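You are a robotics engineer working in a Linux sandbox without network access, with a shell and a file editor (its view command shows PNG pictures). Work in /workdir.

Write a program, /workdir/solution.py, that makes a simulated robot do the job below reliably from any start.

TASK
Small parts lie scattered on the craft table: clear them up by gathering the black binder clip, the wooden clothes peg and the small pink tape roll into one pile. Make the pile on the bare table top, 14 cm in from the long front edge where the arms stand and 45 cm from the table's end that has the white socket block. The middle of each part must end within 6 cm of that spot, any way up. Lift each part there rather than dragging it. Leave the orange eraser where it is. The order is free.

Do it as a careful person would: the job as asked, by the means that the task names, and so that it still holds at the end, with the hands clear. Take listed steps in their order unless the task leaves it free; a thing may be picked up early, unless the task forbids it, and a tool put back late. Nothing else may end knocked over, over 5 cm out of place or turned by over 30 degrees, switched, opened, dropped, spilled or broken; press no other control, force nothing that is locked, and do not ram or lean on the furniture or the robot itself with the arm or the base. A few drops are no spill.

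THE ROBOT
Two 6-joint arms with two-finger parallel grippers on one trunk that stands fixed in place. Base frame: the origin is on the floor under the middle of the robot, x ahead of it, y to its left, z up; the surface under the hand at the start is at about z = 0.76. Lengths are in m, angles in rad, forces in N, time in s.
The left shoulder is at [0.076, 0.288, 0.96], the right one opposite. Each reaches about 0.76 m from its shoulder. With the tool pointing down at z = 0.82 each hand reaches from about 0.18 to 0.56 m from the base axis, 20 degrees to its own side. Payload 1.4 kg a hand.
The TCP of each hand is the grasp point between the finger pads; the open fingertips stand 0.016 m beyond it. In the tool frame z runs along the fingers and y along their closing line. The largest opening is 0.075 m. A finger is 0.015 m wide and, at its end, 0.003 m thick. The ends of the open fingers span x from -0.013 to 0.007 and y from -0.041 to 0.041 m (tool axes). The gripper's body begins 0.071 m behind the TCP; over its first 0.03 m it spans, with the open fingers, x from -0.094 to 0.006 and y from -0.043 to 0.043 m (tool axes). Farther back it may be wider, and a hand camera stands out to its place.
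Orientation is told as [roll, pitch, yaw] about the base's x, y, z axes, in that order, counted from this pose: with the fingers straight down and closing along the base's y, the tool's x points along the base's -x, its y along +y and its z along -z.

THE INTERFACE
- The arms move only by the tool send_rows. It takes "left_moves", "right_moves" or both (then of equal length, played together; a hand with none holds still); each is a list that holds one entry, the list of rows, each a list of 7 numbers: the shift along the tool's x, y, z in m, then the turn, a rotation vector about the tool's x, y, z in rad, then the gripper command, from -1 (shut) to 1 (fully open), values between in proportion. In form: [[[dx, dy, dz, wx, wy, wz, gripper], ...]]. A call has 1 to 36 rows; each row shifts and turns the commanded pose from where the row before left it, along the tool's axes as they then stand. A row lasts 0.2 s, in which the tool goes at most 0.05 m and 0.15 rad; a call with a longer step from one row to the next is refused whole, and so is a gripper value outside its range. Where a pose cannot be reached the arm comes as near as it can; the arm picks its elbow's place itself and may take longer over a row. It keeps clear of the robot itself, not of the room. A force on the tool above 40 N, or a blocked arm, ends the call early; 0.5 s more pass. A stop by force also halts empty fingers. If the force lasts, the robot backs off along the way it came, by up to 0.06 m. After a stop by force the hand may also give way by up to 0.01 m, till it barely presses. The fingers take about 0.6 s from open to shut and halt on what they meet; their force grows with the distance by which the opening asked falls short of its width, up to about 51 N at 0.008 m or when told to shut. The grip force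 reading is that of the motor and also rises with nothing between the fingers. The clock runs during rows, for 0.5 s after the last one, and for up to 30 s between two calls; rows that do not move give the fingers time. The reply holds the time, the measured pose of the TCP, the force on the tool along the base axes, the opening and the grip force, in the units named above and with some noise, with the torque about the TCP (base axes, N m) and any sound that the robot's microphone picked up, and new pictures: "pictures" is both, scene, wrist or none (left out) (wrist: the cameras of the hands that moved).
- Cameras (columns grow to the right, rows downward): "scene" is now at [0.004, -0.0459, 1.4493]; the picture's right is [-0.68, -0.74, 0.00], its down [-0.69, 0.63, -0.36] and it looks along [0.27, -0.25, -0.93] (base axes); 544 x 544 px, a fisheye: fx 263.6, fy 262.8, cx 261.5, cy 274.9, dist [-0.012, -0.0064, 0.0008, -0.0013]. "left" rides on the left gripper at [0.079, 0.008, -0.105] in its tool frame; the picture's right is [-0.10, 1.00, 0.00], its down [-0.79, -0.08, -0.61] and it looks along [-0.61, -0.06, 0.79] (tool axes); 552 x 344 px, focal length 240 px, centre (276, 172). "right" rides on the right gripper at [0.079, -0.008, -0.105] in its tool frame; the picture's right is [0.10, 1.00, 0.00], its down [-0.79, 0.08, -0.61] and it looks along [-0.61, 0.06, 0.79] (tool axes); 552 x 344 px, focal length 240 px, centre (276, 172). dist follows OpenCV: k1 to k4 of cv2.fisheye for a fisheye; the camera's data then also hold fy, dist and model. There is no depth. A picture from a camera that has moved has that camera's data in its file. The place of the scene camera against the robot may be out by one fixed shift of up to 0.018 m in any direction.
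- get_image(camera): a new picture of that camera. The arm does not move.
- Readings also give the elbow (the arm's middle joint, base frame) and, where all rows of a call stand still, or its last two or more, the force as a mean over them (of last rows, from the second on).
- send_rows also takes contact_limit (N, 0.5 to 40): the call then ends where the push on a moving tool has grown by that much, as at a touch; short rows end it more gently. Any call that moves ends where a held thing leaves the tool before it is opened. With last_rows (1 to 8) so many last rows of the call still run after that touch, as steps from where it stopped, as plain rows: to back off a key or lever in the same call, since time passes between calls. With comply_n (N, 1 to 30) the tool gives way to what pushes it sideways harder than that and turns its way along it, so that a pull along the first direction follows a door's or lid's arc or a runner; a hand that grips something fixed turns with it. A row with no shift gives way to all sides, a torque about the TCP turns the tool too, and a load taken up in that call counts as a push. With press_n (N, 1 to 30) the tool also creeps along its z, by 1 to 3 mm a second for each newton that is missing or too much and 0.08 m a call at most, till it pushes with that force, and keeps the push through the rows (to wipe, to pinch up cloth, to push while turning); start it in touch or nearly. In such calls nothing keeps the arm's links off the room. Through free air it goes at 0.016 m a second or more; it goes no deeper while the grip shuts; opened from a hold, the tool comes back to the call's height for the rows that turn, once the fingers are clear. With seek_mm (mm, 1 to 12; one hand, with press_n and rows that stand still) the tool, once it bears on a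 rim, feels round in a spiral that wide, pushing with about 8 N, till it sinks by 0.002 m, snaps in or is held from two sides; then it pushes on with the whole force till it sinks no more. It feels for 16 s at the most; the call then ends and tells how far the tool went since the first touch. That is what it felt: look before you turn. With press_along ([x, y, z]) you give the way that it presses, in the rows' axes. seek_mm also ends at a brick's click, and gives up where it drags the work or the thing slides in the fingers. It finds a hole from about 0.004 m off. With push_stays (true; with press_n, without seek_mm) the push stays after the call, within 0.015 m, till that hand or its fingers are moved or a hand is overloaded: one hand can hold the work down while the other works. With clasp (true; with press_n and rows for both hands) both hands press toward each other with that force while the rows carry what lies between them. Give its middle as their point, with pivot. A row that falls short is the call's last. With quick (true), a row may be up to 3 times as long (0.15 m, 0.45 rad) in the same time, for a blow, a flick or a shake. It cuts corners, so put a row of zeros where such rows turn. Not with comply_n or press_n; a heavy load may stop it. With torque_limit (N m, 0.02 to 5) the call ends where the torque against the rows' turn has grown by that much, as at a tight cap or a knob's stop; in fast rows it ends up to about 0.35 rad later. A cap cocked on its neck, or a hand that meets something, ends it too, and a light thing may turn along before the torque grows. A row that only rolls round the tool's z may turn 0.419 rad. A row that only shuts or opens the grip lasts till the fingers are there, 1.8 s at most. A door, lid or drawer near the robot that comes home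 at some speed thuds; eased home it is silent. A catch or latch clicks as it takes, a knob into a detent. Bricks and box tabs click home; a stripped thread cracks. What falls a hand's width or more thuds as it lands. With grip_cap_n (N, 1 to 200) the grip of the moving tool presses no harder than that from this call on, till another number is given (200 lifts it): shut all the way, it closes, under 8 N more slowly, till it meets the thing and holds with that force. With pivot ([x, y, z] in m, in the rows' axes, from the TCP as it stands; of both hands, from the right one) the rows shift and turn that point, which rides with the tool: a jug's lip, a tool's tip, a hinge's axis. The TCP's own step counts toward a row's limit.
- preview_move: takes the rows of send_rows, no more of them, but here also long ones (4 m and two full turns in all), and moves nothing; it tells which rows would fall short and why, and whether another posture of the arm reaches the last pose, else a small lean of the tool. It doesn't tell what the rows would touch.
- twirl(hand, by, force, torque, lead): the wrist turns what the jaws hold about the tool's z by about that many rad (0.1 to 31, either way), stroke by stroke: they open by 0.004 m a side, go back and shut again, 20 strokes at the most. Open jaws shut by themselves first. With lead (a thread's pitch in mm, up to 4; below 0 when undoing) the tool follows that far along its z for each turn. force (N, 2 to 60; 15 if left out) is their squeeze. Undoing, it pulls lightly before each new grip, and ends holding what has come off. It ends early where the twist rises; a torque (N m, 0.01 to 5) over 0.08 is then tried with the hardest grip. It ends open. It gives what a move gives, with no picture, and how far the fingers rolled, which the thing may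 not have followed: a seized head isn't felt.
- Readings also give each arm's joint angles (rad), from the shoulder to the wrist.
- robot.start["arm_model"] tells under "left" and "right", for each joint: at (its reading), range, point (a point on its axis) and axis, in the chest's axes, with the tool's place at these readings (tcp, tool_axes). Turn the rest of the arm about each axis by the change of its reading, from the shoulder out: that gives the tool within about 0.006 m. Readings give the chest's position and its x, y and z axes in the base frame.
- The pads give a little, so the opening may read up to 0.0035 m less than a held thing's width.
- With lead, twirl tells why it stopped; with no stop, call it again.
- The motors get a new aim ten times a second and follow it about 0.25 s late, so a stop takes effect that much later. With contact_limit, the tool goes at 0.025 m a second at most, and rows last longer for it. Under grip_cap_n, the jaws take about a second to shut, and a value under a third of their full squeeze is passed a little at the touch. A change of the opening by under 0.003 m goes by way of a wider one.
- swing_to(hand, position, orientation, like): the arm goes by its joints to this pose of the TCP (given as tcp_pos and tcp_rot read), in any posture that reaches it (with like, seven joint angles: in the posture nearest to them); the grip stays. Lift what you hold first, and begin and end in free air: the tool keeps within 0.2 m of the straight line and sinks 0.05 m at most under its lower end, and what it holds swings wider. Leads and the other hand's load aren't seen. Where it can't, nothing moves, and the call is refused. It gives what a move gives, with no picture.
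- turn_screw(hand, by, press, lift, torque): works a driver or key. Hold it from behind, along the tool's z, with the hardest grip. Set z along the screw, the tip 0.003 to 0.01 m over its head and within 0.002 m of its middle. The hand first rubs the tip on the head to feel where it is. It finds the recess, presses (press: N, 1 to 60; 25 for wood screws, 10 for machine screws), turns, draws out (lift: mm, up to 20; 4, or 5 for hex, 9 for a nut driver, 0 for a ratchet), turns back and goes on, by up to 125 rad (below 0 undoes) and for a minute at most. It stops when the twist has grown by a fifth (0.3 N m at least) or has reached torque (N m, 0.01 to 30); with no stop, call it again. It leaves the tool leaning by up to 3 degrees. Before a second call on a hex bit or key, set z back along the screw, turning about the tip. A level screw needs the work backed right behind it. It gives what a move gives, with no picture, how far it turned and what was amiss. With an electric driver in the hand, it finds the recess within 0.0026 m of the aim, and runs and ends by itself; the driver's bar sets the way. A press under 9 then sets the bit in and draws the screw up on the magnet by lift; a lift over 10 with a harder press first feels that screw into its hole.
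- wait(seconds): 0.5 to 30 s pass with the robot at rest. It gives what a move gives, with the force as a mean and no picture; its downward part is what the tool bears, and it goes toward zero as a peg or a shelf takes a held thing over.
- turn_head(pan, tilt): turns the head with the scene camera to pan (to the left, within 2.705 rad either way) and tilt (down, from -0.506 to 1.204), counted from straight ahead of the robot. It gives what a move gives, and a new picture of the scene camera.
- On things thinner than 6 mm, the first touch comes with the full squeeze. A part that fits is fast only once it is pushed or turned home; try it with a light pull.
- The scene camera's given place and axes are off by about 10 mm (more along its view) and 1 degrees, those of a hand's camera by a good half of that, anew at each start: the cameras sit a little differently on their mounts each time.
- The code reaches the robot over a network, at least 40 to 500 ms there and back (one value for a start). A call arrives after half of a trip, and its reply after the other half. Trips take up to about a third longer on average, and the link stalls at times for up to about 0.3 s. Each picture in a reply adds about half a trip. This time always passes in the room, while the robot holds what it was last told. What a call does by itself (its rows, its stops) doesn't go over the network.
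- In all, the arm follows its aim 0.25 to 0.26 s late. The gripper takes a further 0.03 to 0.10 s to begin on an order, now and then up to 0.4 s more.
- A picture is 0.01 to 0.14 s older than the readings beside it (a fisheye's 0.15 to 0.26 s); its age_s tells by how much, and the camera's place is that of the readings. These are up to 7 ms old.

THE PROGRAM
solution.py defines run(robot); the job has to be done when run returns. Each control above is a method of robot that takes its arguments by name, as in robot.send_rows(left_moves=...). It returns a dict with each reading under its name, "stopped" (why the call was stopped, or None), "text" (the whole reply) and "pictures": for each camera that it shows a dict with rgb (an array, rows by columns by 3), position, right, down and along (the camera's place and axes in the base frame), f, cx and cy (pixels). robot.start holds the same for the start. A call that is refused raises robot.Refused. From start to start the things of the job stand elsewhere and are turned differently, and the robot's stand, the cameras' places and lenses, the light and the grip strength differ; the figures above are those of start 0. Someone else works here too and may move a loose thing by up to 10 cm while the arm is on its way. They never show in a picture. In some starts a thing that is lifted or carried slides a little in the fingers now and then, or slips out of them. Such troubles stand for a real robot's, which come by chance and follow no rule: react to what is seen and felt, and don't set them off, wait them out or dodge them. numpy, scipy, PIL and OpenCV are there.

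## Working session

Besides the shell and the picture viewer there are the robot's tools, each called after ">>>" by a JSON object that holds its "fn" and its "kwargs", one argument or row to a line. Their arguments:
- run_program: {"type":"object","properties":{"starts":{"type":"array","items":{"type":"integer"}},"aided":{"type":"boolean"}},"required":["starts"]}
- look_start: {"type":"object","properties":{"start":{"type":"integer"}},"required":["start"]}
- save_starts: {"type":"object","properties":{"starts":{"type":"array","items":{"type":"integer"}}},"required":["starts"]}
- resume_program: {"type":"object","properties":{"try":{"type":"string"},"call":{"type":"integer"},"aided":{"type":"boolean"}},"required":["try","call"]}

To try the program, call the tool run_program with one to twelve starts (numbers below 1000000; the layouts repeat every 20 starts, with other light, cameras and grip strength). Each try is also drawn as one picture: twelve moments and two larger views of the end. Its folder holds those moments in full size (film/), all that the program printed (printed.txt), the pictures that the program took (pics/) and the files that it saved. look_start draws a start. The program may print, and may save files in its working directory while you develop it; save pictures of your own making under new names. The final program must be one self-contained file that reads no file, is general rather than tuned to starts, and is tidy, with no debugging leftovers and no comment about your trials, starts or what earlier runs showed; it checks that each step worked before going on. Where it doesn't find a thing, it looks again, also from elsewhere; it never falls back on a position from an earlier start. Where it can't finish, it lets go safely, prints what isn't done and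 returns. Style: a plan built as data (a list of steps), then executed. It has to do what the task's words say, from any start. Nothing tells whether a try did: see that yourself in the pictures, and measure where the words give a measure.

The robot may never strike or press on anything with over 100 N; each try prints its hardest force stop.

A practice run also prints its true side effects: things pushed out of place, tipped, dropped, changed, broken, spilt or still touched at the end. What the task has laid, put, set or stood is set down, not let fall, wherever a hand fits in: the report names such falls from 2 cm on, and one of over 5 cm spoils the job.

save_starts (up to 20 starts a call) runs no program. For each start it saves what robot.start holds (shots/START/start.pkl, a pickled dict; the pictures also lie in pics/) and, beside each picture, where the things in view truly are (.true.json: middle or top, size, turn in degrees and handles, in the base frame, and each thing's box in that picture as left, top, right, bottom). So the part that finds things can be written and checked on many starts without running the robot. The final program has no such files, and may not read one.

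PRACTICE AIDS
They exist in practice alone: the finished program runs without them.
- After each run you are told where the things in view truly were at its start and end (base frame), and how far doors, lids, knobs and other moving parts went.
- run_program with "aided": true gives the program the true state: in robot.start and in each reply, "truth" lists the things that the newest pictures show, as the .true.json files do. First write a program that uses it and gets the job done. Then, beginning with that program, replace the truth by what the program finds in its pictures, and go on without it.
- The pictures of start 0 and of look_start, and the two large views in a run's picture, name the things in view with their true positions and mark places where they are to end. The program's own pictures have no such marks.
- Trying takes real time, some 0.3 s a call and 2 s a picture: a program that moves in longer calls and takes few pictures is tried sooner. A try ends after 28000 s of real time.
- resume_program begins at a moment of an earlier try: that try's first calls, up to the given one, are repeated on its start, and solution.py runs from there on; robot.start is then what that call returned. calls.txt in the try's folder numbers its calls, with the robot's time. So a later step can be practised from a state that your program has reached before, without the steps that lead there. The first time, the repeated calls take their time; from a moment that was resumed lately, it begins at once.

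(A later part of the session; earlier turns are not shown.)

```bash
cd /workdir && ls && ls dev && wc -l dev/main.py && cat dev/build.sh && sed -n 1,420p dev/main.py
```

```text
dev
pics
runs
shots
solution.py
start0
aided.py
an1.pkl
an1.py
an2.py
an3.py
build.sh
cal.py
clipv.py
data.py
feat.py
kin.py
lib.py
logpatch.py
main.py
main_v1.py
main_v2.py
masks.pkl
mont.py
res.py
sc.py
t1.py
t10.py
t2.py
t3.py
t4.py
t5.pkl
t5.py
t5d.py
t6.py
t7.py
t8.py
t9.py
tips.py
tips2.py
tr.py
vision.py
vt.py
vw.py
917 dev/main.py
#!/bin/sh
cd /workdir/dev; if [ "$1" = clean ]; then cp main.py ../solution.py; else cat main.py logpatch.py > ../solution.py; fi
"""Gather the tape roll, the binder clip and the clothes peg into one pile on the table.

The head camera finds the table and the parts roughly. The arms know their own poses only
roughly too, so whatever has to be exact is measured close to the fingertips with the hand
cameras, and the height of the table is felt. Lengths are in m, angles in rad.
"""
from dataclasses import dataclass
from itertools import cycle, islice, product

import cv2
import numpy as np
from scipy.optimize import least_squares
from scipy.spatial import cKDTree
from scipy.spatial.transform import Rotation

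TABLE_Z = 0.76
SPOT_FROM_FRONT = 0.14
SPOT_FROM_END = 0.45   # the end with the socket block, on the robot's right
AIM_RADIUS = 0.036     # parts are laid within this of the spot ...
PILE_RADIUS = 0.047    # ... and must be seen within this; the rest of the 0.06 is kept for errors
HEAD_WEIGHT = 0.7      # how much the head camera's measure of the spot counts against the arm's

HOVER, LOW, CARRY, HIGH = 0.07, 0.03, 0.038, 0.20  # heights of the fingertips over the table
SAG = 0.004            # how much lower a hand hangs than it stands, at the same readings
FULL_OPENING = 0.075
GRIP_FORCE = 18
TRIES = 10

TOOL_DOWN = np.diag([-1.0, 1.0, -1.0])
TIP = np.array([0.0, 0.0, 0.016])  # between the fingertips, in the tool frame
X, Y, Z, ROLL, PITCH, YAW = range(6)


# ---------------------------------------------------------------- geometry

def heading(angle):
    return np.array([np.cos(angle), np.sin(angle)])


def turned(points, angle):
    """Plane points turned about the origin."""
    c, s = np.cos(angle), np.sin(angle)
    return np.asarray(points) @ np.array([[c, s], [-s, c]])


def wrapped(angle, period=2 * np.pi):
    return (angle + period / 2) % period - period / 2


def ramp(value, low, high):
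    return np.clip((value - low) / (high - low), 0, 1)


def grid(*axes):
    return np.array(list(product(*axes)), float)


def disc(radius, heights):
    return np.array([(*radius * heading(a), z) for a in np.arange(24) * np.pi / 12 for z in heights])


def tool_frame(pose):
    """TCP and tool axes of a pose (or of many): the fingertips' x, y, z, then roll, pitch, yaw."""
    axes = Rotation.from_euler("xyz", pose[..., ROLL:]).as_matrix() @ TOOL_DOWN
    return pose[..., :ROLL] - axes @ TIP, axes


def at_height(pose, z):
    pose = np.array(pose, float)
    pose[..., Z] = z
    return pose


def project(picture, points):
    """Pixels of base-frame points; far outside the picture for points behind the camera."""
    ray = points - picture["position"]
    x, y, z = ray @ picture["right"], ray @ picture["down"], ray @ picture["along"]
    if picture.get("model") == "fisheye":
        radius = np.hypot(x, y) + 1e-9
        angle = np.arctan2(radius, z)
        scale = angle * np.polyval([*picture["dist"][::-1], 1], angle ** 2) / radius
    else:
        scale = 1 / np.maximum(z, 1e-4)
    return np.stack([picture["cx"] + picture["f"] * scale * x,
                     picture["cy"] + picture.get("fy", picture["f"]) * scale * y], -1)


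def hull_mask(shape, pixels):
    hull = cv2.convexHull(np.round(np.clip(pixels, -2000, 2000) * 16).astype(np.int32))
    return cv2.fillConvexPoly(np.zeros(shape, np.uint8), hull, 1, shift=4) > 0


def grown(mask, radius):
    kernel = cv2.getStructuringElement(cv2.MORPH_ELLIPSE, (2 * radius + 1,) * 2)
    return cv2.dilate(mask.astype(np.uint8), kernel) > 0


@dataclass
class Edge:
    """A straight edge of the table; inward is the heading from it onto the top."""
    xy: np.ndarray
    inward: float

    def depth(self, points):
        return (points - self.xy) @ heading(self.inward)

    def moved_in(self, distance):
        return Edge(self.xy + distance * heading(self.inward), self.inward)

    def beside(self, xy):
        """The same edge, given by its point nearest to xy."""
        return Edge(xy - self.depth(xy) * heading(self.inward), self.inward)


def on_table(edges, from_front, from_end):
    """The point that lies so far in from the front edge and from the end."""
    normals = np.array([heading(edge.inward) for edge in edges])
    return np.linalg.solve(normals, (from_front, from_end) + (normals * [edge.xy for edge in edges]).sum(1))


# ---------------------------------------------------------------- the parts

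def pink(view):
    return ramp(np.minimum(view.red, -view.yellow), 0.075, 0.165)


def black(view):
    """Dark, or colourless right beside something dark, as a glint is."""
    dark = ramp(-view.light, 0.55, 0.85) * (view.red < 0.2)
    grey = ramp(-view.light - 2 * (view.red + view.yellow), 0.6, 0.9) * (view.red < 0.1)
    return np.maximum(dark, grey * grown((dark > 0.9) & view.seen, view.cells(0.009)))


def tan(view):
    """A little warmer than the table, but neither yellow nor at the fringe of something orange."""
    orange = view.blurred(view.red * (view.yellow > 0), 0.003) > 0.27
    warm = ramp(view.red + 0.6 * view.yellow, 0.05, 0.13)
    warm *= (view.yellow > -0.03) & (view.yellow < 2.5 * view.red + 0.03)
    return warm * ~grown(orange, view.cells(0.01))


@dataclass(eq=False)
class Part:
    """A part in its own frame: the origin on the table under the grasp, the jaws closing along y."""
    name: str
    colour: object          # top view -> how much each of its cells looks like the body
    body: np.ndarray        # corners of the solid that has this colour
    period: float           # the turn after which it looks the same; 0 if it is round
    least_score: float      # what a fit needs to count as a sighting
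    leeway: float           # how far along x from the origin it may be gripped
    slot: tuple             # its place in the pile: from the spot inward, and away from the end
    middle: float = 0.0     # x of the middle of the whole part
    hole: np.ndarray = None
    wires: np.ndarray = None
    stretches: tuple = (1,)  # factors on its height, which a flat look shows wrongly

    @property
    def width(self):
        return np.ptp(self.body[:, Y])

    @property
    def footprint(self):
        """Points that fill the part's outline on the table."""
        corners = self.body if self.wires is None else np.r_[self.body, self.wires]
        hull = cv2.convexHull(corners[:, :Z].astype(np.float32))
        points = grid(*[np.arange(-0.048, 0.049, 0.003)] * 2)
        return points[[cv2.pointPolygonTest(hull, tuple(point), True) > -0.001 for point in points]]


TAPE = Part("tape roll", pink, disc(0.0215, (0, 0.015)), period=0, least_score=0.15,
            leeway=0.005, slot=(0.028, -0.014), hole=disc(0.017, (0.015,)), stretches=(0.7, 0.85, 1, 1.15, 1.3))
CLIP = Part("binder clip", black,
            np.array([(x, y, z) for x, z in ((-0.010, 0), (-0.005, 0.017), (0.012, 0.003), (0.012, 0))
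                      for y in (-0.016, 0.016)]),
            period=2 * np.pi, least_score=0.4, leeway=0.005, slot=(-0.028, -0.014), middle=0.016,
            wires=grid((0.020, 0.042), (-0.006, 0.006), (0.002,)))
PEG = Part("clothes peg", tan, grid((-0.035, 0.035), (-0.006, 0.006), (0, 0.010)), period=np.pi,
           least_score=0.3, leeway=0.012, slot=(0.0, 0.026))
PARTS = (TAPE, CLIP, PEG)


@dataclass
class Sighting:
    part: Part
    xy: np.ndarray
    yaw: float
    score: float = 0.0

    def laid_out(self, points):
        """Points of the part's frame, where it lies; a z stays the height over the table."""
        return np.c_[self.xy + turned(points[:, :Z], self.yaw), points[:, Z:]]

    def shifted(self, shift):
        return Sighting(self.part, self.xy + shift, self.yaw)

    @property
    def middle(self):
        return self.xy + self.part.middle * heading(self.yaw)


# ---------------------------------------------------------------- seeing

class TopView:
    """A picture laid flat on the table, its colours counted from those of the bare wood."""

    def __init__(self, picture, centre, reach, cell, level, edges):
        self.camera, self.cell, self.level = picture["position"], cell, level
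        self.origin = np.asarray(centre) - reach
        shape = np.round(2 * np.broadcast_to(reach, 2) / cell).astype(int)
        self.xy = self.origin + cell * np.stack(np.indices(shape), -1)
        pixels = project(picture, np.dstack([self.xy, np.full(shape, level)]))
        pixels = np.clip(pixels, -9, 9999).astype(np.float32)
        clear = picture.get("clear", np.ones(picture["rgb"].shape[:2])).astype(np.float32)
        self.seen = cv2.remap(clear, pixels, None, cv2.INTER_LINEAR) > 0.99
        smooth = cv2.GaussianBlur(picture["rgb"].astype(np.float32), (0, 0), 0.6)
        r, g, b = cv2.split(np.log(cv2.remap(smooth, pixels, None, cv2.INTER_LINEAR) + 5))
        self.raw = np.dstack([r - g, g - b, g])
        self.set_table(edges)

    def cells(self, length):
        return max(1, int(round(length / self.cell)))

    def blurred(self, layer, radius):
        return cv2.GaussianBlur(layer.astype(np.float32), (0, 0), radius / self.cell)

    def set_table(self, edges):
        """Take the table to lie within these edges (the front one first) and learn its colour."""
        self.table = self.seen & np.all([edge.depth(self.xy) > 0 for edge in edges], axis=0)
        if self.table.sum() < 100:
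            self.table[:] = False
        depth = edges[0].depth(self.xy)
        pool = self.table if self.table.any() else ~self.table
        sample = self.raw[pool & (depth < depth[pool].min() + 0.15)]
        sample = sample[sample[:, 2] >= np.percentile(sample[:, 2], 90) - 0.8]
        wood = np.broadcast_to(np.median(sample, axis=0), self.raw.shape)
        for tolerance, darkest in ((1.3, -1.0), (1.0, -0.6), (1.0, -0.4)):
            red, yellow, light = cv2.split(self.raw - wood)
            bare = self.table & (np.hypot(red / 0.045, yellow / 0.07) < tolerance) & (light > darkest)
            wood = self.local_mean(bare, 0.012, self.local_mean(bare, 0.05, wood))
        self.red, self.yellow, self.light = cv2.split(self.raw - wood)
        woody = (np.hypot(self.red / 0.06, self.yellow / 0.1) < 1) & (self.light > -0.9)
        self.clutter = self.blurred(self.table & ~woody, 0.002) > 0.5

    def local_mean(self, mask, radius, default):
        """The mean colour of the masked cells nearby, giving way to the default where they are few."""
        size = (2 * self.cells(radius) + 1,) * 2
        weight = cv2.blur(cv2.blur(mask.astype(np.float32), size), size)[..., None]
        total = cv2.blur(cv2.blur(self.raw * mask[..., None], size), size)
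        return (total + 0.03 * default) / (weight + 0.03)

    def shown(self, points):
        """Where points at a height over the table show in the view, as (column, row)."""
        height = self.camera[Z] - self.level
        xy = self.camera[:Z] + (points[:, :Z] - self.camera[:Z]) * height / (height - points[:, Z:])
        return ((xy - self.origin) / self.cell)[:, ::-1]

    def clutter_around(self, sighting):
        """The places where something other than this part lies on the table."""
        part = sighting.part
        own = np.r_[part.body, np.c_[part.footprint, np.zeros(len(part.footprint))]]
        own = hull_mask(self.seen.shape, self.shown(sighting.laid_out(own)))
        return self.xy[self.clutter & ~grown(own, self.cells(0.006))]

    def bare_top(self):
        alike = self.seen & (np.hypot(self.red / 0.032, self.yellow / 0.06) < 1) & (self.light > -0.8)
        return self.blurred(alike, self.cell) > 0.5

    def follow_wood(self):
        """Follow the wood's colour outward, as it drifts across a wide picture."""
        for _ in range(3):
            wood = self.raw - np.dstack([self.red, self.yellow, self.light])
            wood = self.local_mean(self.bare_top(), 0.02, wood)
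            self.red, self.yellow, self.light = cv2.split(self.raw - wood)

    def find_edge(self, guess, span, length, other):
        """The line that best parts the top from the rest, or None.

        It is sought within span of the guess and within length of its point, short of the other edge.
        """
        across, along = turned(self.xy - guess.xy, -guess.inward).transpose(2, 0, 1)
        near = self.seen & (abs(across) < span + 0.02) & (abs(along) < length) & (other.depth(self.xy) > 0.02)
        xy, top, along = self.xy[near], self.bare_top()[near], along[near]
        lines = []
        for inward in guess.inward + np.radians(np.arange(-9, 9.1, 0.5)):
            steps = np.round((0.3 - Edge(guess.xy, inward).depth(xy)) / self.cell).astype(int)
            gain = np.bincount(steps, np.where(top, 1.5, -1), minlength=1).cumsum()
            lines.append((gain.max(), Edge(guess.xy, inward).moved_in(0.3 - gain.argmax() * self.cell)))
        edge = max(lines, key=lambda line: line[0])[1]
        depth = edge.depth(xy)
        sides = [np.round(along[side & (abs(depth) < 0.008)] / 0.005) for side in (top & (depth > 0), ~top & (depth < 0))]
        shows = np.intersect1d(*sides) * 0.005
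        if len(shows) < 6 or (~top & (depth < 0)).sum() * self.cell ** 2 < 2e-4 or top[depth < 0].mean() > 0.3:
            return None
        return edge.beside(guess.xy + turned((0, shows.mean()), guess.inward))

    def fits(self, part):
        """The part's outline fitted to each blob of its colour."""
        colour = part.colour(self) * self.table
        bright = np.clip(self.light * 100 + 150, 0, 255).astype(np.uint8)
        thin = cv2.absdiff(bright, cv2.medianBlur(bright, 2 * self.cells(0.005) + 1)) / 100
        solid = grown((self.blurred(self.clutter, 0.004) > 0.5) | (colour > 0.5), self.cells(0.003))
        lines = ramp(thin, 0.04, 0.2) * self.table * ~solid
        free = np.where(self.table, ~self.clutter, np.where(self.seen, 0.8, 0.5))
        layers = np.dstack([colour, self.table, free, lines]).astype(np.float32)
        blobs = self.blurred(colour, 0.009) * self.blurred(free, 0.03)
        peaks = (blobs > 0.04) & (blobs == cv2.dilate(blobs, np.ones((self.cells(0.04),) * 2)))
        lone = blobs * self.blurred(free, 0.04) ** 3
        for xy in self.xy[peaks][np.argsort(-lone[peaks])[:6]]:
            rough = self.fit(part, layers, xy, np.arange(0, max(part.period, 0.1), np.radians(15)), 0.03)
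            if rough.score > 0.1:
                turns = np.radians(np.arange(-10, 11, 2)) if part.period else np.zeros(1)
                yield self.fit(part, layers, rough.xy, rough.yaw + turns, 0.012)

    def fit(self, part, layers, xy, yaws, slide):
        """Slide and turn the outline about a place, for the part's colour in it and wood around it."""
        size, slide = self.cells(0.06), self.cells(slide)
        centre = np.round(self.shown(np.array([[*xy, 0.006]]))[0])
        crop = cv2.warpAffine(layers, np.c_[np.eye(2), size + slide - centre], (2 * (size + slide) + 1,) * 2)
        colour, table, free, lines = cv2.split(crop)

        def stencil(points, yaw, stretch=1):
            pixels = self.shown(Sighting(part, xy, yaw).laid_out(points * (1, 1, stretch))) - centre + size
            return hull_mask((2 * size + 1,) * 2, pixels)

        def mean(layer, mask):
            return cv2.matchTemplate(layer, mask.astype(np.float32), cv2.TM_CCORR) / max(mask.sum(), 1)

        best = Sighting(part, xy, 0.0)
        for yaw, stretch in product(yaws, part.stretches):
            body = stencil(part.body, yaw, stretch)
            rim = grown(body, self.cells(0.008)) & ~body
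            if part.hole is not None:
                body &= ~stencil(part.hole, yaw, stretch)
            score = mean(colour, body) * mean(free, rim)
            score /= 0.4 + 0.6 * mean(table, body) + 1.5 * mean(colour, rim)
            if part.wires is not None:
                score *= 0.8 + 0.7 * mean(lines, stencil(part.wires, yaw))
            if score.max() > best.score:
                at = np.array(np.unravel_index(score.argmax(), score.shape))
                best = Sighting(part, xy + (at - slide) * self.cell, yaw, float(score.max()))
        return best

    def find(self, part):
        """The best sighting of the part, or None."""
        return max((fit for fit in self.fits(part) if fit.score > part.least_score),
                   key=lambda fit: fit.score, default=None)


def table_edges(picture):
    """The table's front edge and its right end as a picture from the head shows them, or None."""
    on_top = [Edge(np.array([0.40, 0.0]), 0.0), Edge(np.array([0.0, -0.3]), np.pi / 2)]
    view = TopView(picture, (0.45, -0.15), (0.32, 0.55), 0.002, TABLE_Z, on_top)
    view.follow_wood()
    front = view.find_edge(Edge(np.array([0.33, 0.0]), 0.0), 0.13, 0.35, on_top[1])
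    if not front:
        return None
    square = front.inward + np.pi / 2
    end = view.find_edge(Edge(front.beside((0.33, -0.45)).moved_in(0.1).xy, square), 0.15, 0.1, front)
    return end and [front, Edge(end.xy, square)]


def gripper_hulls(opening):
    """The corners of hulls round both fingers and the gripper's body, in the tool frame."""
    half = opening / 2
    finger = np.r_[grid((-0.005, 0.003), (half, half + 0.003), (0.016,)),
                   grid((-0.020, 0.007), (half, half + 0.014), (-0.030,)),
                   grid((-0.045, 0.008), (half, half + 0.030), (-0.071,))]
    return finger, finger * (1, -1, 1), grid((-0.06, 0.008), (-0.068, 0.068), (-0.064, -0.085))


def fingertip_pixels(pictures):
    """The open fingertips: the two peaks of the dark shape that all these pictures share."""
    top, left = 105, 150
    windows = [cv2.GaussianBlur(p["rgb"][top:225, left:400, 0], (0, 0), 0.7) for p in pictures]
    bright = np.log(np.max(windows, axis=0) + 5.0)
    dark = bright < np.mean(np.percentile(bright, (4, 50)))
    labels = cv2.connectedComponents(dark.astype(np.uint8))[1]
    fingers = dark & np.isin(labels, labels[-1])
    skyline = np.where(fingers.any(0), fingers.argmax(0), len(fingers))
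    columns = np.arange(len(skyline))
    first = skyline.argmin()
    second = np.where(abs(columns - first) > 90, skyline, len(fingers)).argmin()
    return np.array([(left + columns[(abs(columns - peak) < 12) & (skyline <= skyline[peak] + 3)].mean(),
                      top + skyline[peak]) for peak in sorted((first, second))])


# ---------------------------------------------------------------- moving

class Hand:
    """One arm with its gripper and camera."""

    def __init__(self, robot, side):
        self.robot, self.side = robot, side
        self.outward = 1 if side == "left" else -1
        self.mount = np.zeros(3)    # how far the camera is from its given place, in the tool frame
        self.level = TABLE_Z        # the height at which this hand last felt the table
        self.opening = FULL_OPENING
        self.read(robot.start)
        self.aim = self.pose.copy()
        model, chest = robot.start["arm_model"][side], np.array(robot.start["chest position"])
        real = np.ptp(model["range"], axis=1) > 0
        self.angles, self.ranges, self.joint_axes, self.joint_points = (
            np.array(model[key])[real] for key in ("at", "range", "axis", "point"))
        self.joint_points += chest
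        self.home_tcp, self.home_axes = model["tcp"] + chest, np.transpose(model["tool_axes"])

    def read(self, reply):
        angles = reply[self.side + "_tcp_rot"]
        axes = Rotation.from_euler("xyz", angles).as_matrix() @ TOOL_DOWN
        self.pose = np.r_[reply[self.side + "_tcp_pos"] + axes @ TIP, angles]
        self.width = reply[self.side + "_grip_width"]
        self.support = reply[self.side + "_wrist_force"][Z]
        self.pictures = reply.get("pictures")

    def from_shoulder(self, xy):
        return xy - self.joint_points[0, :Z]

    def bearing(self, xy):
        x, y = self.from_shoulder(xy)
        return np.arctan2(y, x)
```

```bash
cd /workdir && sed -n 420,920p dev/main.py
```

```text
        return np.arctan2(y, x)

    def reaches(self, poses):
        """Which of these poses the arm can take with its joints well within their ranges."""
        goal_tcp, goal_axes = tool_frame(poses.reshape(-1, 6))
        low, high = self.ranges[:, 0] + 0.12, self.ranges[:, 1] - 0.12
        low[2] = 0.6  # a nearly straight elbow is soft
        angles = np.tile(self.angles, (len(goal_tcp), 1))
        for _ in range(20):
            turn, shift, joints = np.tile(np.eye(3), (len(angles), 1, 1)), np.zeros(3), []
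            for axis, point, change in zip(self.joint_axes, self.joint_points, (angles - self.angles).T):
                joints.append((turn @ axis, turn @ point + shift))
                turn = turn @ Rotation.from_rotvec(np.outer(change, axis)).as_matrix()
                shift = joints[-1][1] - turn @ point
            tcp = turn @ self.home_tcp + shift
            twist = Rotation.from_matrix(goal_axes @ (turn @ self.home_axes).swapaxes(1, 2)).as_rotvec()
            error = np.c_[goal_tcp - tcp, 0.2 * twist][..., None]
            slopes = np.stack([np.c_[np.cross(axis, tcp - point), 0.2 * axis] for axis, point in joints], 1)
            step = np.linalg.solve(slopes @ slopes.swapaxes(1, 2) + 1e-4 * np.eye(6), slopes @ error)
            angles = np.clip(angles + np.clip(step[..., 0], -0.4, 0.4), low, high)
        return (np.linalg.norm(error, axis=(1, 2)) < 0.001).reshape(poses.shape[:-1])

    def reaches_down(self, poses):
        """Which of these poses it can take both on the table and at carrying height."""
        return self.reaches(np.stack([at_height(poses, TABLE_Z + h) for h in (0, CARRY + 0.01)])).all(0)

    def move(self, pose=None, opening=None, step=0.035, **options):
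        """Go straight to the pose and set the opening; tells whether nothing cut the move short."""
        pose = self.aim if pose is None else np.array(pose, float)
        self.opening = self.opening if opening is None else min(opening, FULL_OPENING)
        way = pose - self.aim
        count = max(np.linalg.norm(way[:ROLL]) / step, np.linalg.norm(way[ROLL:]) / 0.12)
        tcp, axes = tool_frame(np.linspace(self.aim, pose, int(np.clip(np.ceil(count), 1, 35)) + 1))
        inverse = axes[:-1].swapaxes(1, 2)
        rows = np.c_[(inverse @ np.diff(tcp, axis=0)[..., None])[..., 0],
                     Rotation.from_matrix(inverse @ axes[1:]).as_rotvec()]
        grip = float(2 * self.opening / FULL_OPENING - 1)
        rows = [row + [grip] for row in rows.tolist() + [[0.0] * 6]]
        reply = self.robot.send_rows(**{self.side + "_moves": [rows]}, **options)
        self.read(reply)
        complete = not reply["stopped"] and "out of reach" not in reply["text"]
        self.aim = (pose if complete else self.pose).copy()
        return complete

    def rise(self):
        if self.aim[Z] < TABLE_Z + CARRY + 0.009:
            self.move(at_height(self.aim, TABLE_Z + CARRY + 0.01), step=0.015)

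    def hover(self, xy, height, yaw=None, lean=(0, 0), opening=FULL_OPENING):
        """Go over a place, leaning forward as little as need be, or as near to it as the arm gets."""
        bearing = self.bearing(xy)
        poses = np.array([(*(xy - back * heading(bearing)), TABLE_Z + height, lean[0], lean[1] - tilt, facing)
                          for back in np.arange(0, 0.2, 0.02)
                          for facing in (bearing if yaw is None else yaw, bearing)
                          for tilt in np.radians(np.arange(0, 46, 5)) if tilt - lean[1] < 0.8])
        reachable = poses[self.reaches(poses)]
        self.rise()
        return len(reachable) > 0 and self.move(reachable[0], opening)

    def park(self):
        """Take the hand up and to its own side, out of the head camera's view of the table."""
        place = np.array([0.27, 0.42 * self.outward])
        if np.linalg.norm(self.pose[:ROLL] - (*place, TABLE_Z + HIGH)) < 0.03:
            return True
        return self.hover(place, HIGH, yaw=0)

    def touch_down(self):
        """Lower the hand until it stalls, then take the pressure off; tells whether it met something."""
        self.move(at_height(self.aim, TABLE_Z - 0.006), step=0.008)
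        for _ in range(6):
            before = self.pose[Z]
            self.move(at_height(self.aim, self.aim[Z] - 0.005))
            lag = self.pose[Z] - self.aim[Z]
            if before - self.pose[Z] < 0.002 and lag > (0.007 if self.support > 6 else 0.012):
                self.move(at_height(self.aim, self.pose[Z]))
                under_tips = self.pose[Z] - self.width / 2 * abs(np.sin(self.pose[ROLL]))
                self.level = np.clip(under_tips, TABLE_Z - 0.012, TABLE_Z + 0.015)
                return True
        return False

    def look(self):
        """A picture from the corrected camera place, with the pixels that the gripper leaves clear."""
        self.move(pictures="wrist")
        tcp, axes = tool_frame(self.pose)
        picture = dict(self.pictures[self.side])
        picture["position"] = picture["position"] + axes @ self.mount
        covered = [hull_mask(picture["rgb"].shape[:2], project(picture, tcp + hull @ axes.T))
                   for hull in gripper_hulls(self.width)]
        picture["clear"] = ~grown(np.any(covered, axis=0), 2)
        return picture

    def calibrate(self):
        """Correct the camera's place so that the fingertips show where the readings put them."""
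        pictures = [self.look()]
        for xy in ((0.32, 0.27), (0.33, 0.09), (0.38, 0.18), (0.30, 0.02), (0.38, 0.33)):
            self.hover(np.multiply(xy, (1, self.outward)), HIGH, yaw=0, lean=(0, -0.15))
            pictures.append(self.look())
            if len(pictures) < 3:
                continue
            tcp, axes = tool_frame(self.pose)
            tips, seen = grid((0.002,), (-0.039, 0.039), (0.016,)), fingertip_pixels(pictures)
            fit = least_squares(lambda mount: (project(pictures[-1], tcp + (tips - mount) @ axes.T) - seen).ravel(),
                                np.zeros(3), x_scale=0.01)
            if np.abs(fit.fun).max() < 2.5 and np.abs(fit.x).max() < 0.022:
                self.mount = fit.x
                return True
        return False


# ---------------------------------------------------------------- planning grasps and places

LEANS = np.radians(grid((0, -7, 7, -14, 14), np.arange(0, -41, -5)))  # roll, pitch
TURNS = np.radians(np.arange(-90, 91, 15))
TILTS = np.radians((0, 5, 10))  # how much further a hand may lean to set a part down


@dataclass
class Grasp:
    hand: Hand
    pose: np.ndarray
    opening: float

    def close_to(self, other):
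        way = self.pose - other.pose
        return self.hand is other.hand and np.linalg.norm(way[:Z]) < 0.012 and abs(way[YAW]) < 0.35


def finger_points(width, opening):
    """The strips of table that the fingers cover on their way from an opening to a width."""
    side = np.linspace(width / 2 + 0.003, opening / 2 + 0.007, 6)
    return grid((-0.007, 0, 0.007), np.r_[side, -side])


def crowding(points, obstacles):
    """0 where a set of points (or each of many) is clear of the obstacles, rising to 1 at touch."""
    gaps = obstacles.query(points, distance_upper_bound=0.01)[0].min(axis=-1)
    return 1 - ramp(gaps, 0.002, 0.008)


def lead(pose):
    """How far leaning fingertips must stand beyond a part for the pads to meet its middle."""
    return -0.008 * np.tan(pose[PITCH]) * heading(pose[YAW])


def placing_costs(hand, part, slot, slot_yaw):
    """For each lean of a grasp, how awkward it is to set the part down at the slot."""
    far_slot = slot + 0.015 * heading(hand.bearing(slot))
    poses = np.array([[(*far_slot, 0, *lean, slot_yaw + turn) for turn in TURNS] for lean in LEANS])
    costs = np.where(hand.reaches_down(poses), 0.4 * abs(TURNS) * bool(part.period), np.inf).min(1)
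    rolls, tilts = (LEANS[:, None] - LEANS).transpose(2, 0, 1)
    return np.where((rolls == 0) & (tilts >= 0) & (tilts < TILTS[-1] + 0.01), costs + 3 * tilts, np.inf).min(1)


def plan_grasp(hands, sighting, clutter, slot, slot_yaw):
    """The easiest grasp with room for the fingers from which the part can be set down at the slot.

    If there is none, the part is allowed to be a little nearer than it seems.
    """
    part, obstacles = sighting.part, cKDTree(clutter)
    lean_costs = {hand: placing_costs(hand, part, slot, slot_yaw) + 8 * abs(LEANS[:, 0]) + 2.5 * LEANS[:, 1] ** 2
                  for hand in hands}
    best, best_cost = None, np.inf
    for nearer, hand in product((0, 0.015, 0.03), hands):
        if best_cost < 100 * nearer:
            break
        bearing = hand.bearing(sighting.xy)
        turns = wrapped(sighting.yaw - bearing + np.array([0, np.pi])) if part.period else TURNS
        xy = sighting.xy - nearer * heading(bearing)
        poses = np.array([[(*xy, TABLE_Z, *lean, bearing + turn) for lean in LEANS] for turn in turns])
        for turn, options, reachable in zip(turns, poses, hand.reaches_down(poses)):
            costs = np.where(reachable, lean_costs[hand], np.inf)
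            pose = options[costs.argmin()]
            pose[:Z] = sighting.xy + lead(pose)
            effort = costs.min() + 0.2 * abs(turn) + 4 * np.linalg.norm(hand.from_shoulder(xy)) + 200 * nearer
            if np.linalg.norm(hand.pose[:Z] - sighting.xy) < 0.05:
                effort += 0.3 * abs(pose[YAW] - hand.pose[YAW]) - 1.2
            for spare in (0.03, 0.02, 0.012):
                fingers = sighting.xy + turned(finger_points(part.width, part.width + spare), pose[YAW])
                cost = effort + 1.5 * crowding(fingers, obstacles) - 30 * spare
                if cost < best_cost:
                    best, best_cost = Grasp(hand, pose, part.width + spare), cost
    return best


def plan_place(hand, held, lean, others, spot, slot, slot_yaw):
    """The pose that lays the held part nearest to its slot, clear of the others.

    The held part is given relative to the fingertips and the hand's yaw; lean is that of its grasp.
    """
    part = held.part
    obstacles = cKDTree(np.concatenate([np.empty((0, 2))] + [o.laid_out(o.part.footprint) for o in others]))
    covered = np.r_[held.laid_out(part.footprint), finger_points(part.width, part.width + 0.012)]
    middles = slot + grid(*[np.arange(-0.064, 0.065, 0.004)] * 2)
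    middles = middles[np.linalg.norm(middles - spot, axis=1) < AIM_RADIUS]
    poses, costs = [], []
    for turn in TURNS:
        tips = middles - turned(held.middle, slot_yaw + turn)
        cost = np.linalg.norm(middles - slot, axis=1) + 0.015 * abs(turn)
        cost += 0.06 * crowding(tips[:, None] + turned(covered, slot_yaw + turn), obstacles)
        for tilt in TILTS[TILTS - lean[1] < 0.72]:
            poses.append((*tips[cost.argmin()], hand.aim[Z], lean[0], lean[1] - tilt, slot_yaw + turn))
            costs.append(cost.min() + 0.06 * tilt)
    poses = np.array(poses)
    stretch = abs(poses[:, YAW] - hand.bearing(slot)) + poses[:, PITCH]
    return poses[np.where(hand.reaches_down(poses), costs, 2 + stretch).argmin()]


# ---------------------------------------------------------------- the job

class Job:
    """The steps of the job; each tells whether it worked."""

    def __init__(self, robot):
        self.robot = robot
        self.left, self.right = self.hands = Hand(robot, "left"), Hand(robot, "right")
        self.hand = self.right  # the hand at work; the other one is parked
        self.edges = []         # the table's front edge and its end
        self.spot = None
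        self.known = {}         # part -> where it was last seen
        self.clutter = {}       # part -> what was last seen lying round it
        self.brought = set()    # the parts that have been lifted to the pile and set down
        self.landmarks = {}     # part -> where it was then seen in the pile
        self.lookouts = cycle([None] + [(depth, along) for depth in (0.0, 0.13)
                                        for along in (0.55, 0.35, 0.75, 0.15)])

    def slot(self, part):
        """The part's place in the pile, and the yaw of the hand that lays it there."""
        inward = self.edges[0].inward
        return self.spot + turned(part.slot, inward), inward

    def view(self, picture, centre, reach, cell, level=TABLE_Z):
        """A top view, cut off where this picture shows the table's edges."""
        view = TopView(picture, centre, reach, cell, level, [edge.moved_in(0.03) for edge in self.edges])
        extent = np.max(reach)
        found = [edge.depth(centre) < extent + 0.04 and view.find_edge(edge.beside(centre), 0.06, extent, other)
                 for edge, other in zip(self.edges, self.edges[::-1])]
        view.set_table([new.moved_in(2 * cell) if new else old.moved_in(0.01)
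                        for new, old in zip(found, self.edges)])
        return view

    def close_view(self, hand, reach):
        picture = hand.look()
        return self.view(picture, hand.pose[:Z], reach, 0.001, min(hand.level + SAG, hand.pose[Z]))

    def head_picture(self):
        self.clear_hands()
        return self.robot.get_image(camera="scene")["pictures"]["scene"]

    def use(self, hand):
        (self.left if hand is self.right else self.right).park()
        self.hand = hand

    def clear_hands(self):
        return all([hand.park() or hand.park() for hand in self.hands])

    def calibrate_cameras(self):
        for hand in self.hands:
            self.clear_hands()
            if not hand.calibrate():
                return False
        return True

    def surveys(self):
        """Pictures from the head, turned a new way each time, with the edges that they show."""
        for pan, tilt in ((-0.1, 1.0), (-0.5, 1.1), (0.2, 0.85)):
            self.robot.turn_head(pan=pan, tilt=tilt)
            picture = self.head_picture()
            if edges := table_edges(picture):
                yield picture, edges

    def find_table(self):
        _, self.edges = next(self.surveys(), (None, []))
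        return bool(self.edges)

    def measure_edge(self, index, lookouts):
        """Measure an edge anew from fingertips held just over it; lookouts are places on the table."""
        hand = self.right
        for lookout in lookouts:
            guess = self.edges[index]
            hand.hover(on_table(self.edges, *lookout), 0.05, yaw=self.edges[0].inward)
            view = TopView(hand.look(), hand.pose[:Z], 0.12, 0.001, hand.level + SAG,
                           [edge.moved_in(0.03) for edge in self.edges])
            edge = view.find_edge(guess.beside(hand.pose[:Z]), 0.08, 0.08, self.edges[1 - index])
            if edge:
                self.edges[index] = Edge(edge.beside(hand.pose[:Z]).xy, guess.inward)
                if abs(guess.depth(self.edges[index].xy)) < 0.012:
                    return True
        return False

    def measure_spot(self):
        """Measure both edges with a hand, where the spot is counted from them."""
        end = self.measure_edge(1, [(SPOT_FROM_FRONT - back, 0) for back in (0.02, 0.02, 0.06, 0.09)])
        front = self.measure_edge(0, [(0.03, SPOT_FROM_END - back) for back in (0.05, 0.05, 0.12, 0.2)])
        self.spot = on_table(self.edges, SPOT_FROM_FRONT, SPOT_FROM_END)
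        return end and front

    def correct_spot(self, part):
        """Weigh in the head's measure of the spot, counted from a part that lies in the pile."""
        for picture, edges in self.surveys() if part in self.landmarks else ():
            spot = on_table(edges, SPOT_FROM_FRONT, SPOT_FROM_END)
            sighting = TopView(picture, spot, 0.13, 0.002, TABLE_Z, edges).find(part)
            if not sighting:
                continue
            error = (spot - sighting.xy) - (self.spot - self.landmarks[part].xy)
            if np.linalg.norm(error) < 0.05:
                self.spot = self.spot + HEAD_WEIGHT * error
                if np.linalg.norm(self.landmarks[part].middle - self.slot(part)[0]) > 0.011:
                    self.brought.remove(part)
                return True
        return False

    def look_at_pile(self):
        """The parts near the hand, and by how much the hand sees the pile shifted as a whole."""
        view = self.close_view(self.hand, 0.13)
        seen = {part: sighting for part in PARTS if (sighting := view.find(part))}
        shifts = [seen[part].xy - self.landmarks[part].xy for part in seen if part in self.landmarks]
        shifts = [shift for shift in shifts if np.linalg.norm(shift) < 0.028]
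        return seen, np.median(shifts, axis=0) if shifts else np.zeros(2)

    def piled(self):
        """The brought parts that a look from here shows to lie in the pile."""
        seen, shift = self.look_at_pile()
        self.known.update(seen)
        piled = [part for part in seen if part in self.brought
                 and np.linalg.norm(seen[part].middle - shift - self.spot) < PILE_RADIUS]
        for part in piled:
            self.landmarks.setdefault(part, seen[part].shifted(-shift))
        return piled

    def piled_from_above(self, xy):
        self.hand.hover(xy, 0.055, yaw=self.edges[0].inward)
        return self.piled()

    def search(self, part):
        """Look for the part from the head and from the hands, each time from the next lookout."""
        for lookout in islice(self.lookouts, 9):
            if lookout is None:
                view = self.view(self.head_picture(), on_table(self.edges, 0.15, 0.41), (0.23, 0.45), 0.002)
            else:
                hand = self.left if lookout[1] > SPOT_FROM_END else self.right
                self.use(hand)
                hand.hover(on_table(self.edges, *lookout), HIGH - 0.03, yaw=0)
                view = self.view(hand.look(), hand.pose[:Z] + (0.08, 0), (0.2, 0.26), 0.002)
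            for other in PARTS:
                if other not in self.known and (sighting := view.find(other)):
                    self.known[other] = sighting
            if part in self.known:
                return True
        return False

    def line_up(self, part):
        """Hover over the part until a close look shows it under the fingers; gives the grasp."""
        checked = None
        for _ in range(6):
            if part not in self.known and not self.search(part):
                return None
            xy, clutter = self.known[part].xy, self.clutter.get(part, np.empty((0, 2)))
            grasp = plan_grasp(self.hands, self.known[part], clutter, *self.slot(part))
            if grasp and checked and grasp.close_to(checked):
                return grasp
            hand = grasp.hand if grasp else min(self.hands, key=lambda h: np.linalg.norm(h.from_shoulder(xy)))
            self.use(hand)
            if grasp:
                hand.hover(grasp.pose[:Z], HOVER, grasp.pose[YAW], grasp.pose[ROLL:YAW], grasp.opening)
            else:
                hand.hover(xy, HOVER)
            view = self.close_view(hand, 0.13)
            if sighting := view.find(part):
                self.known[part], self.clutter[part], checked = sighting, view.clutter_around(sighting), grasp
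            else:
                del self.known[part]
                checked = None
        return None

    def straddle(self, part, grasp, follow):
        """Set the open fingers on the table either side of the part; gives where it lies for them.

        If it shows farther off than follow, the grasp has to be planned anew.
        """
        hand = grasp.hand
        lies = np.pi * round(wrapped(self.known[part].yaw - grasp.pose[YAW]) / np.pi)
        hand.move(at_height(grasp.pose, TABLE_Z + LOW), grasp.opening, step=0.02)
        touches = 0
        for _ in range(6):
            sighting = self.close_view(hand, 0.09).find(part)
            if not sighting:
                return Sighting(part, turned(-lead(hand.pose), -hand.pose[YAW]), lies) if touches else None
            self.known[part] = sighting
            miss = sighting.xy + lead(hand.pose) - hand.pose[:Z]
            turn = wrapped(sighting.yaw - hand.pose[YAW], np.pi) if part.period else 0
            if np.linalg.norm(miss) > follow or abs(turn) > 0.45:
                return None
            along, across = turned(miss, -hand.pose[YAW])
            if touches and max(abs(along) / part.leeway, abs(across) / 0.006, abs(turn) / 0.2) < (1 + touches) / 2:
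                return Sighting(part, turned(sighting.xy - hand.pose[:Z], -hand.pose[YAW]) * (1, 0), lies)
            near = np.linalg.norm(miss) < 0.018
            if touches:
                hand.move(at_height(hand.aim, hand.aim[Z] + (0.014 if near else LOW)), step=0.008)
            hand.move(hand.aim + (*miss, 0, 0, 0, turn), step=0.01)
            if near and not hand.touch_down():
                return None
            touches = touches + 1 if near else 0
        return None

    def carry(self, held):
        """Grip the part, lift it to the pile and set it down there, for as long as it stays held."""
        hand, part, lean = self.hand, held.part, self.hand.aim[ROLL:YAW]
        slot, inward = self.slot(part)
        hand.move(opening=0, grip_cap_n=GRIP_FORCE)
        gripped = hand.width

        def holding():
            return max(0.005, gripped - 0.006) < hand.width < part.width + 0.006

        if holding():
            hand.move(at_height(hand.aim, hand.aim[Z] + CARRY), step=0.012)
        if holding():
            beside = self.spot + turned((0, 0.06 * hand.outward), inward)
            hand.move(plan_place(hand, held, lean, [], beside, beside, inward), step=0.025)
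        if holding():
            seen, shift = self.look_at_pile()
            others = {other: landmark.shifted(shift) for other, landmark in self.landmarks.items()} | seen
            others.pop(part, None)
            hand.move(plan_place(hand, held, lean, others.values(), self.spot + shift, slot + shift, inward),
                      step=0.02)
        if holding() and hand.touch_down() and holding():
            self.brought.add(part)
        yaw = hand.pose[YAW]
        self.known[part] = Sighting(part, hand.pose[:Z] + turned(held.xy, yaw), yaw + held.yaw)
        hand.move(opening=max(hand.width, part.width) + 0.012)

    def gather(self, part):
        """Bring the part to the pile, trying again until a close look shows it lying there."""
        for attempt in range(TRIES):
            if part in self.brought and part in self.piled_from_above(self.known[part].xy):
                return True
            self.brought.discard(part)
            self.landmarks.pop(part, None)
            self.clutter.pop(part, None)
            if grasp := self.line_up(part):
                if held := self.straddle(part, grasp, follow=0.06 if attempt else 0.03):
                    self.carry(held)
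                self.hand.rise()
                if part in self.brought and part in self.piled():
                    return True
        return False

    def check_pile(self):
        """Look the whole pile over and put right any part that is not in it."""
        for _ in range(2):
            self.use(self.right)
            piled = self.piled_from_above(self.spot)
            done = all([self.gather(part) for part in PARTS if part not in piled])
            if len(piled) == len(PARTS):
                break
        return done

    def let_go(self):
        """Set down whatever a hand still holds and take the hands away."""
        for hand in self.hands:
            if hand.opening == 0:
                hand.touch_down()
                hand.move(opening=hand.width + 0.012)
        self.clear_hands()


@dataclass
class Step:
    aim: str
    action: object
    arguments: tuple = ()
    needed: bool = False  # the later steps make no sense without it


def run(robot):
    job = Job(robot)
    plan = [
        Step("calibrate the hand cameras", job.calibrate_cameras),
        Step("find the table", job.find_table, needed=True),
        Step("measure the spot for the pile", job.measure_spot),
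        Step(f"begin the pile with the {TAPE.name}", job.gather, (TAPE,)),
        Step("check the spot from the head", job.correct_spot, (TAPE,)),
        *(Step(f"have the {part.name} in the pile", job.gather, (part,)) for part in PARTS),
        Step("check the pile", job.check_pile),
        Step("take the hands clear", job.clear_hands),
    ]
    for index, step in enumerate(plan):
        try:
            done = step.action(*step.arguments)
        except robot.Refused as refusal:
            print("refused:", refusal)
            job.let_go()
            done = False
        print("done:" if done else "NOT done:", step.aim)
        if step.needed and not done:
            job.let_go()
            print("NOT done:", "; ".join(later.aim for later in plan[index + 1:]))
            return
```

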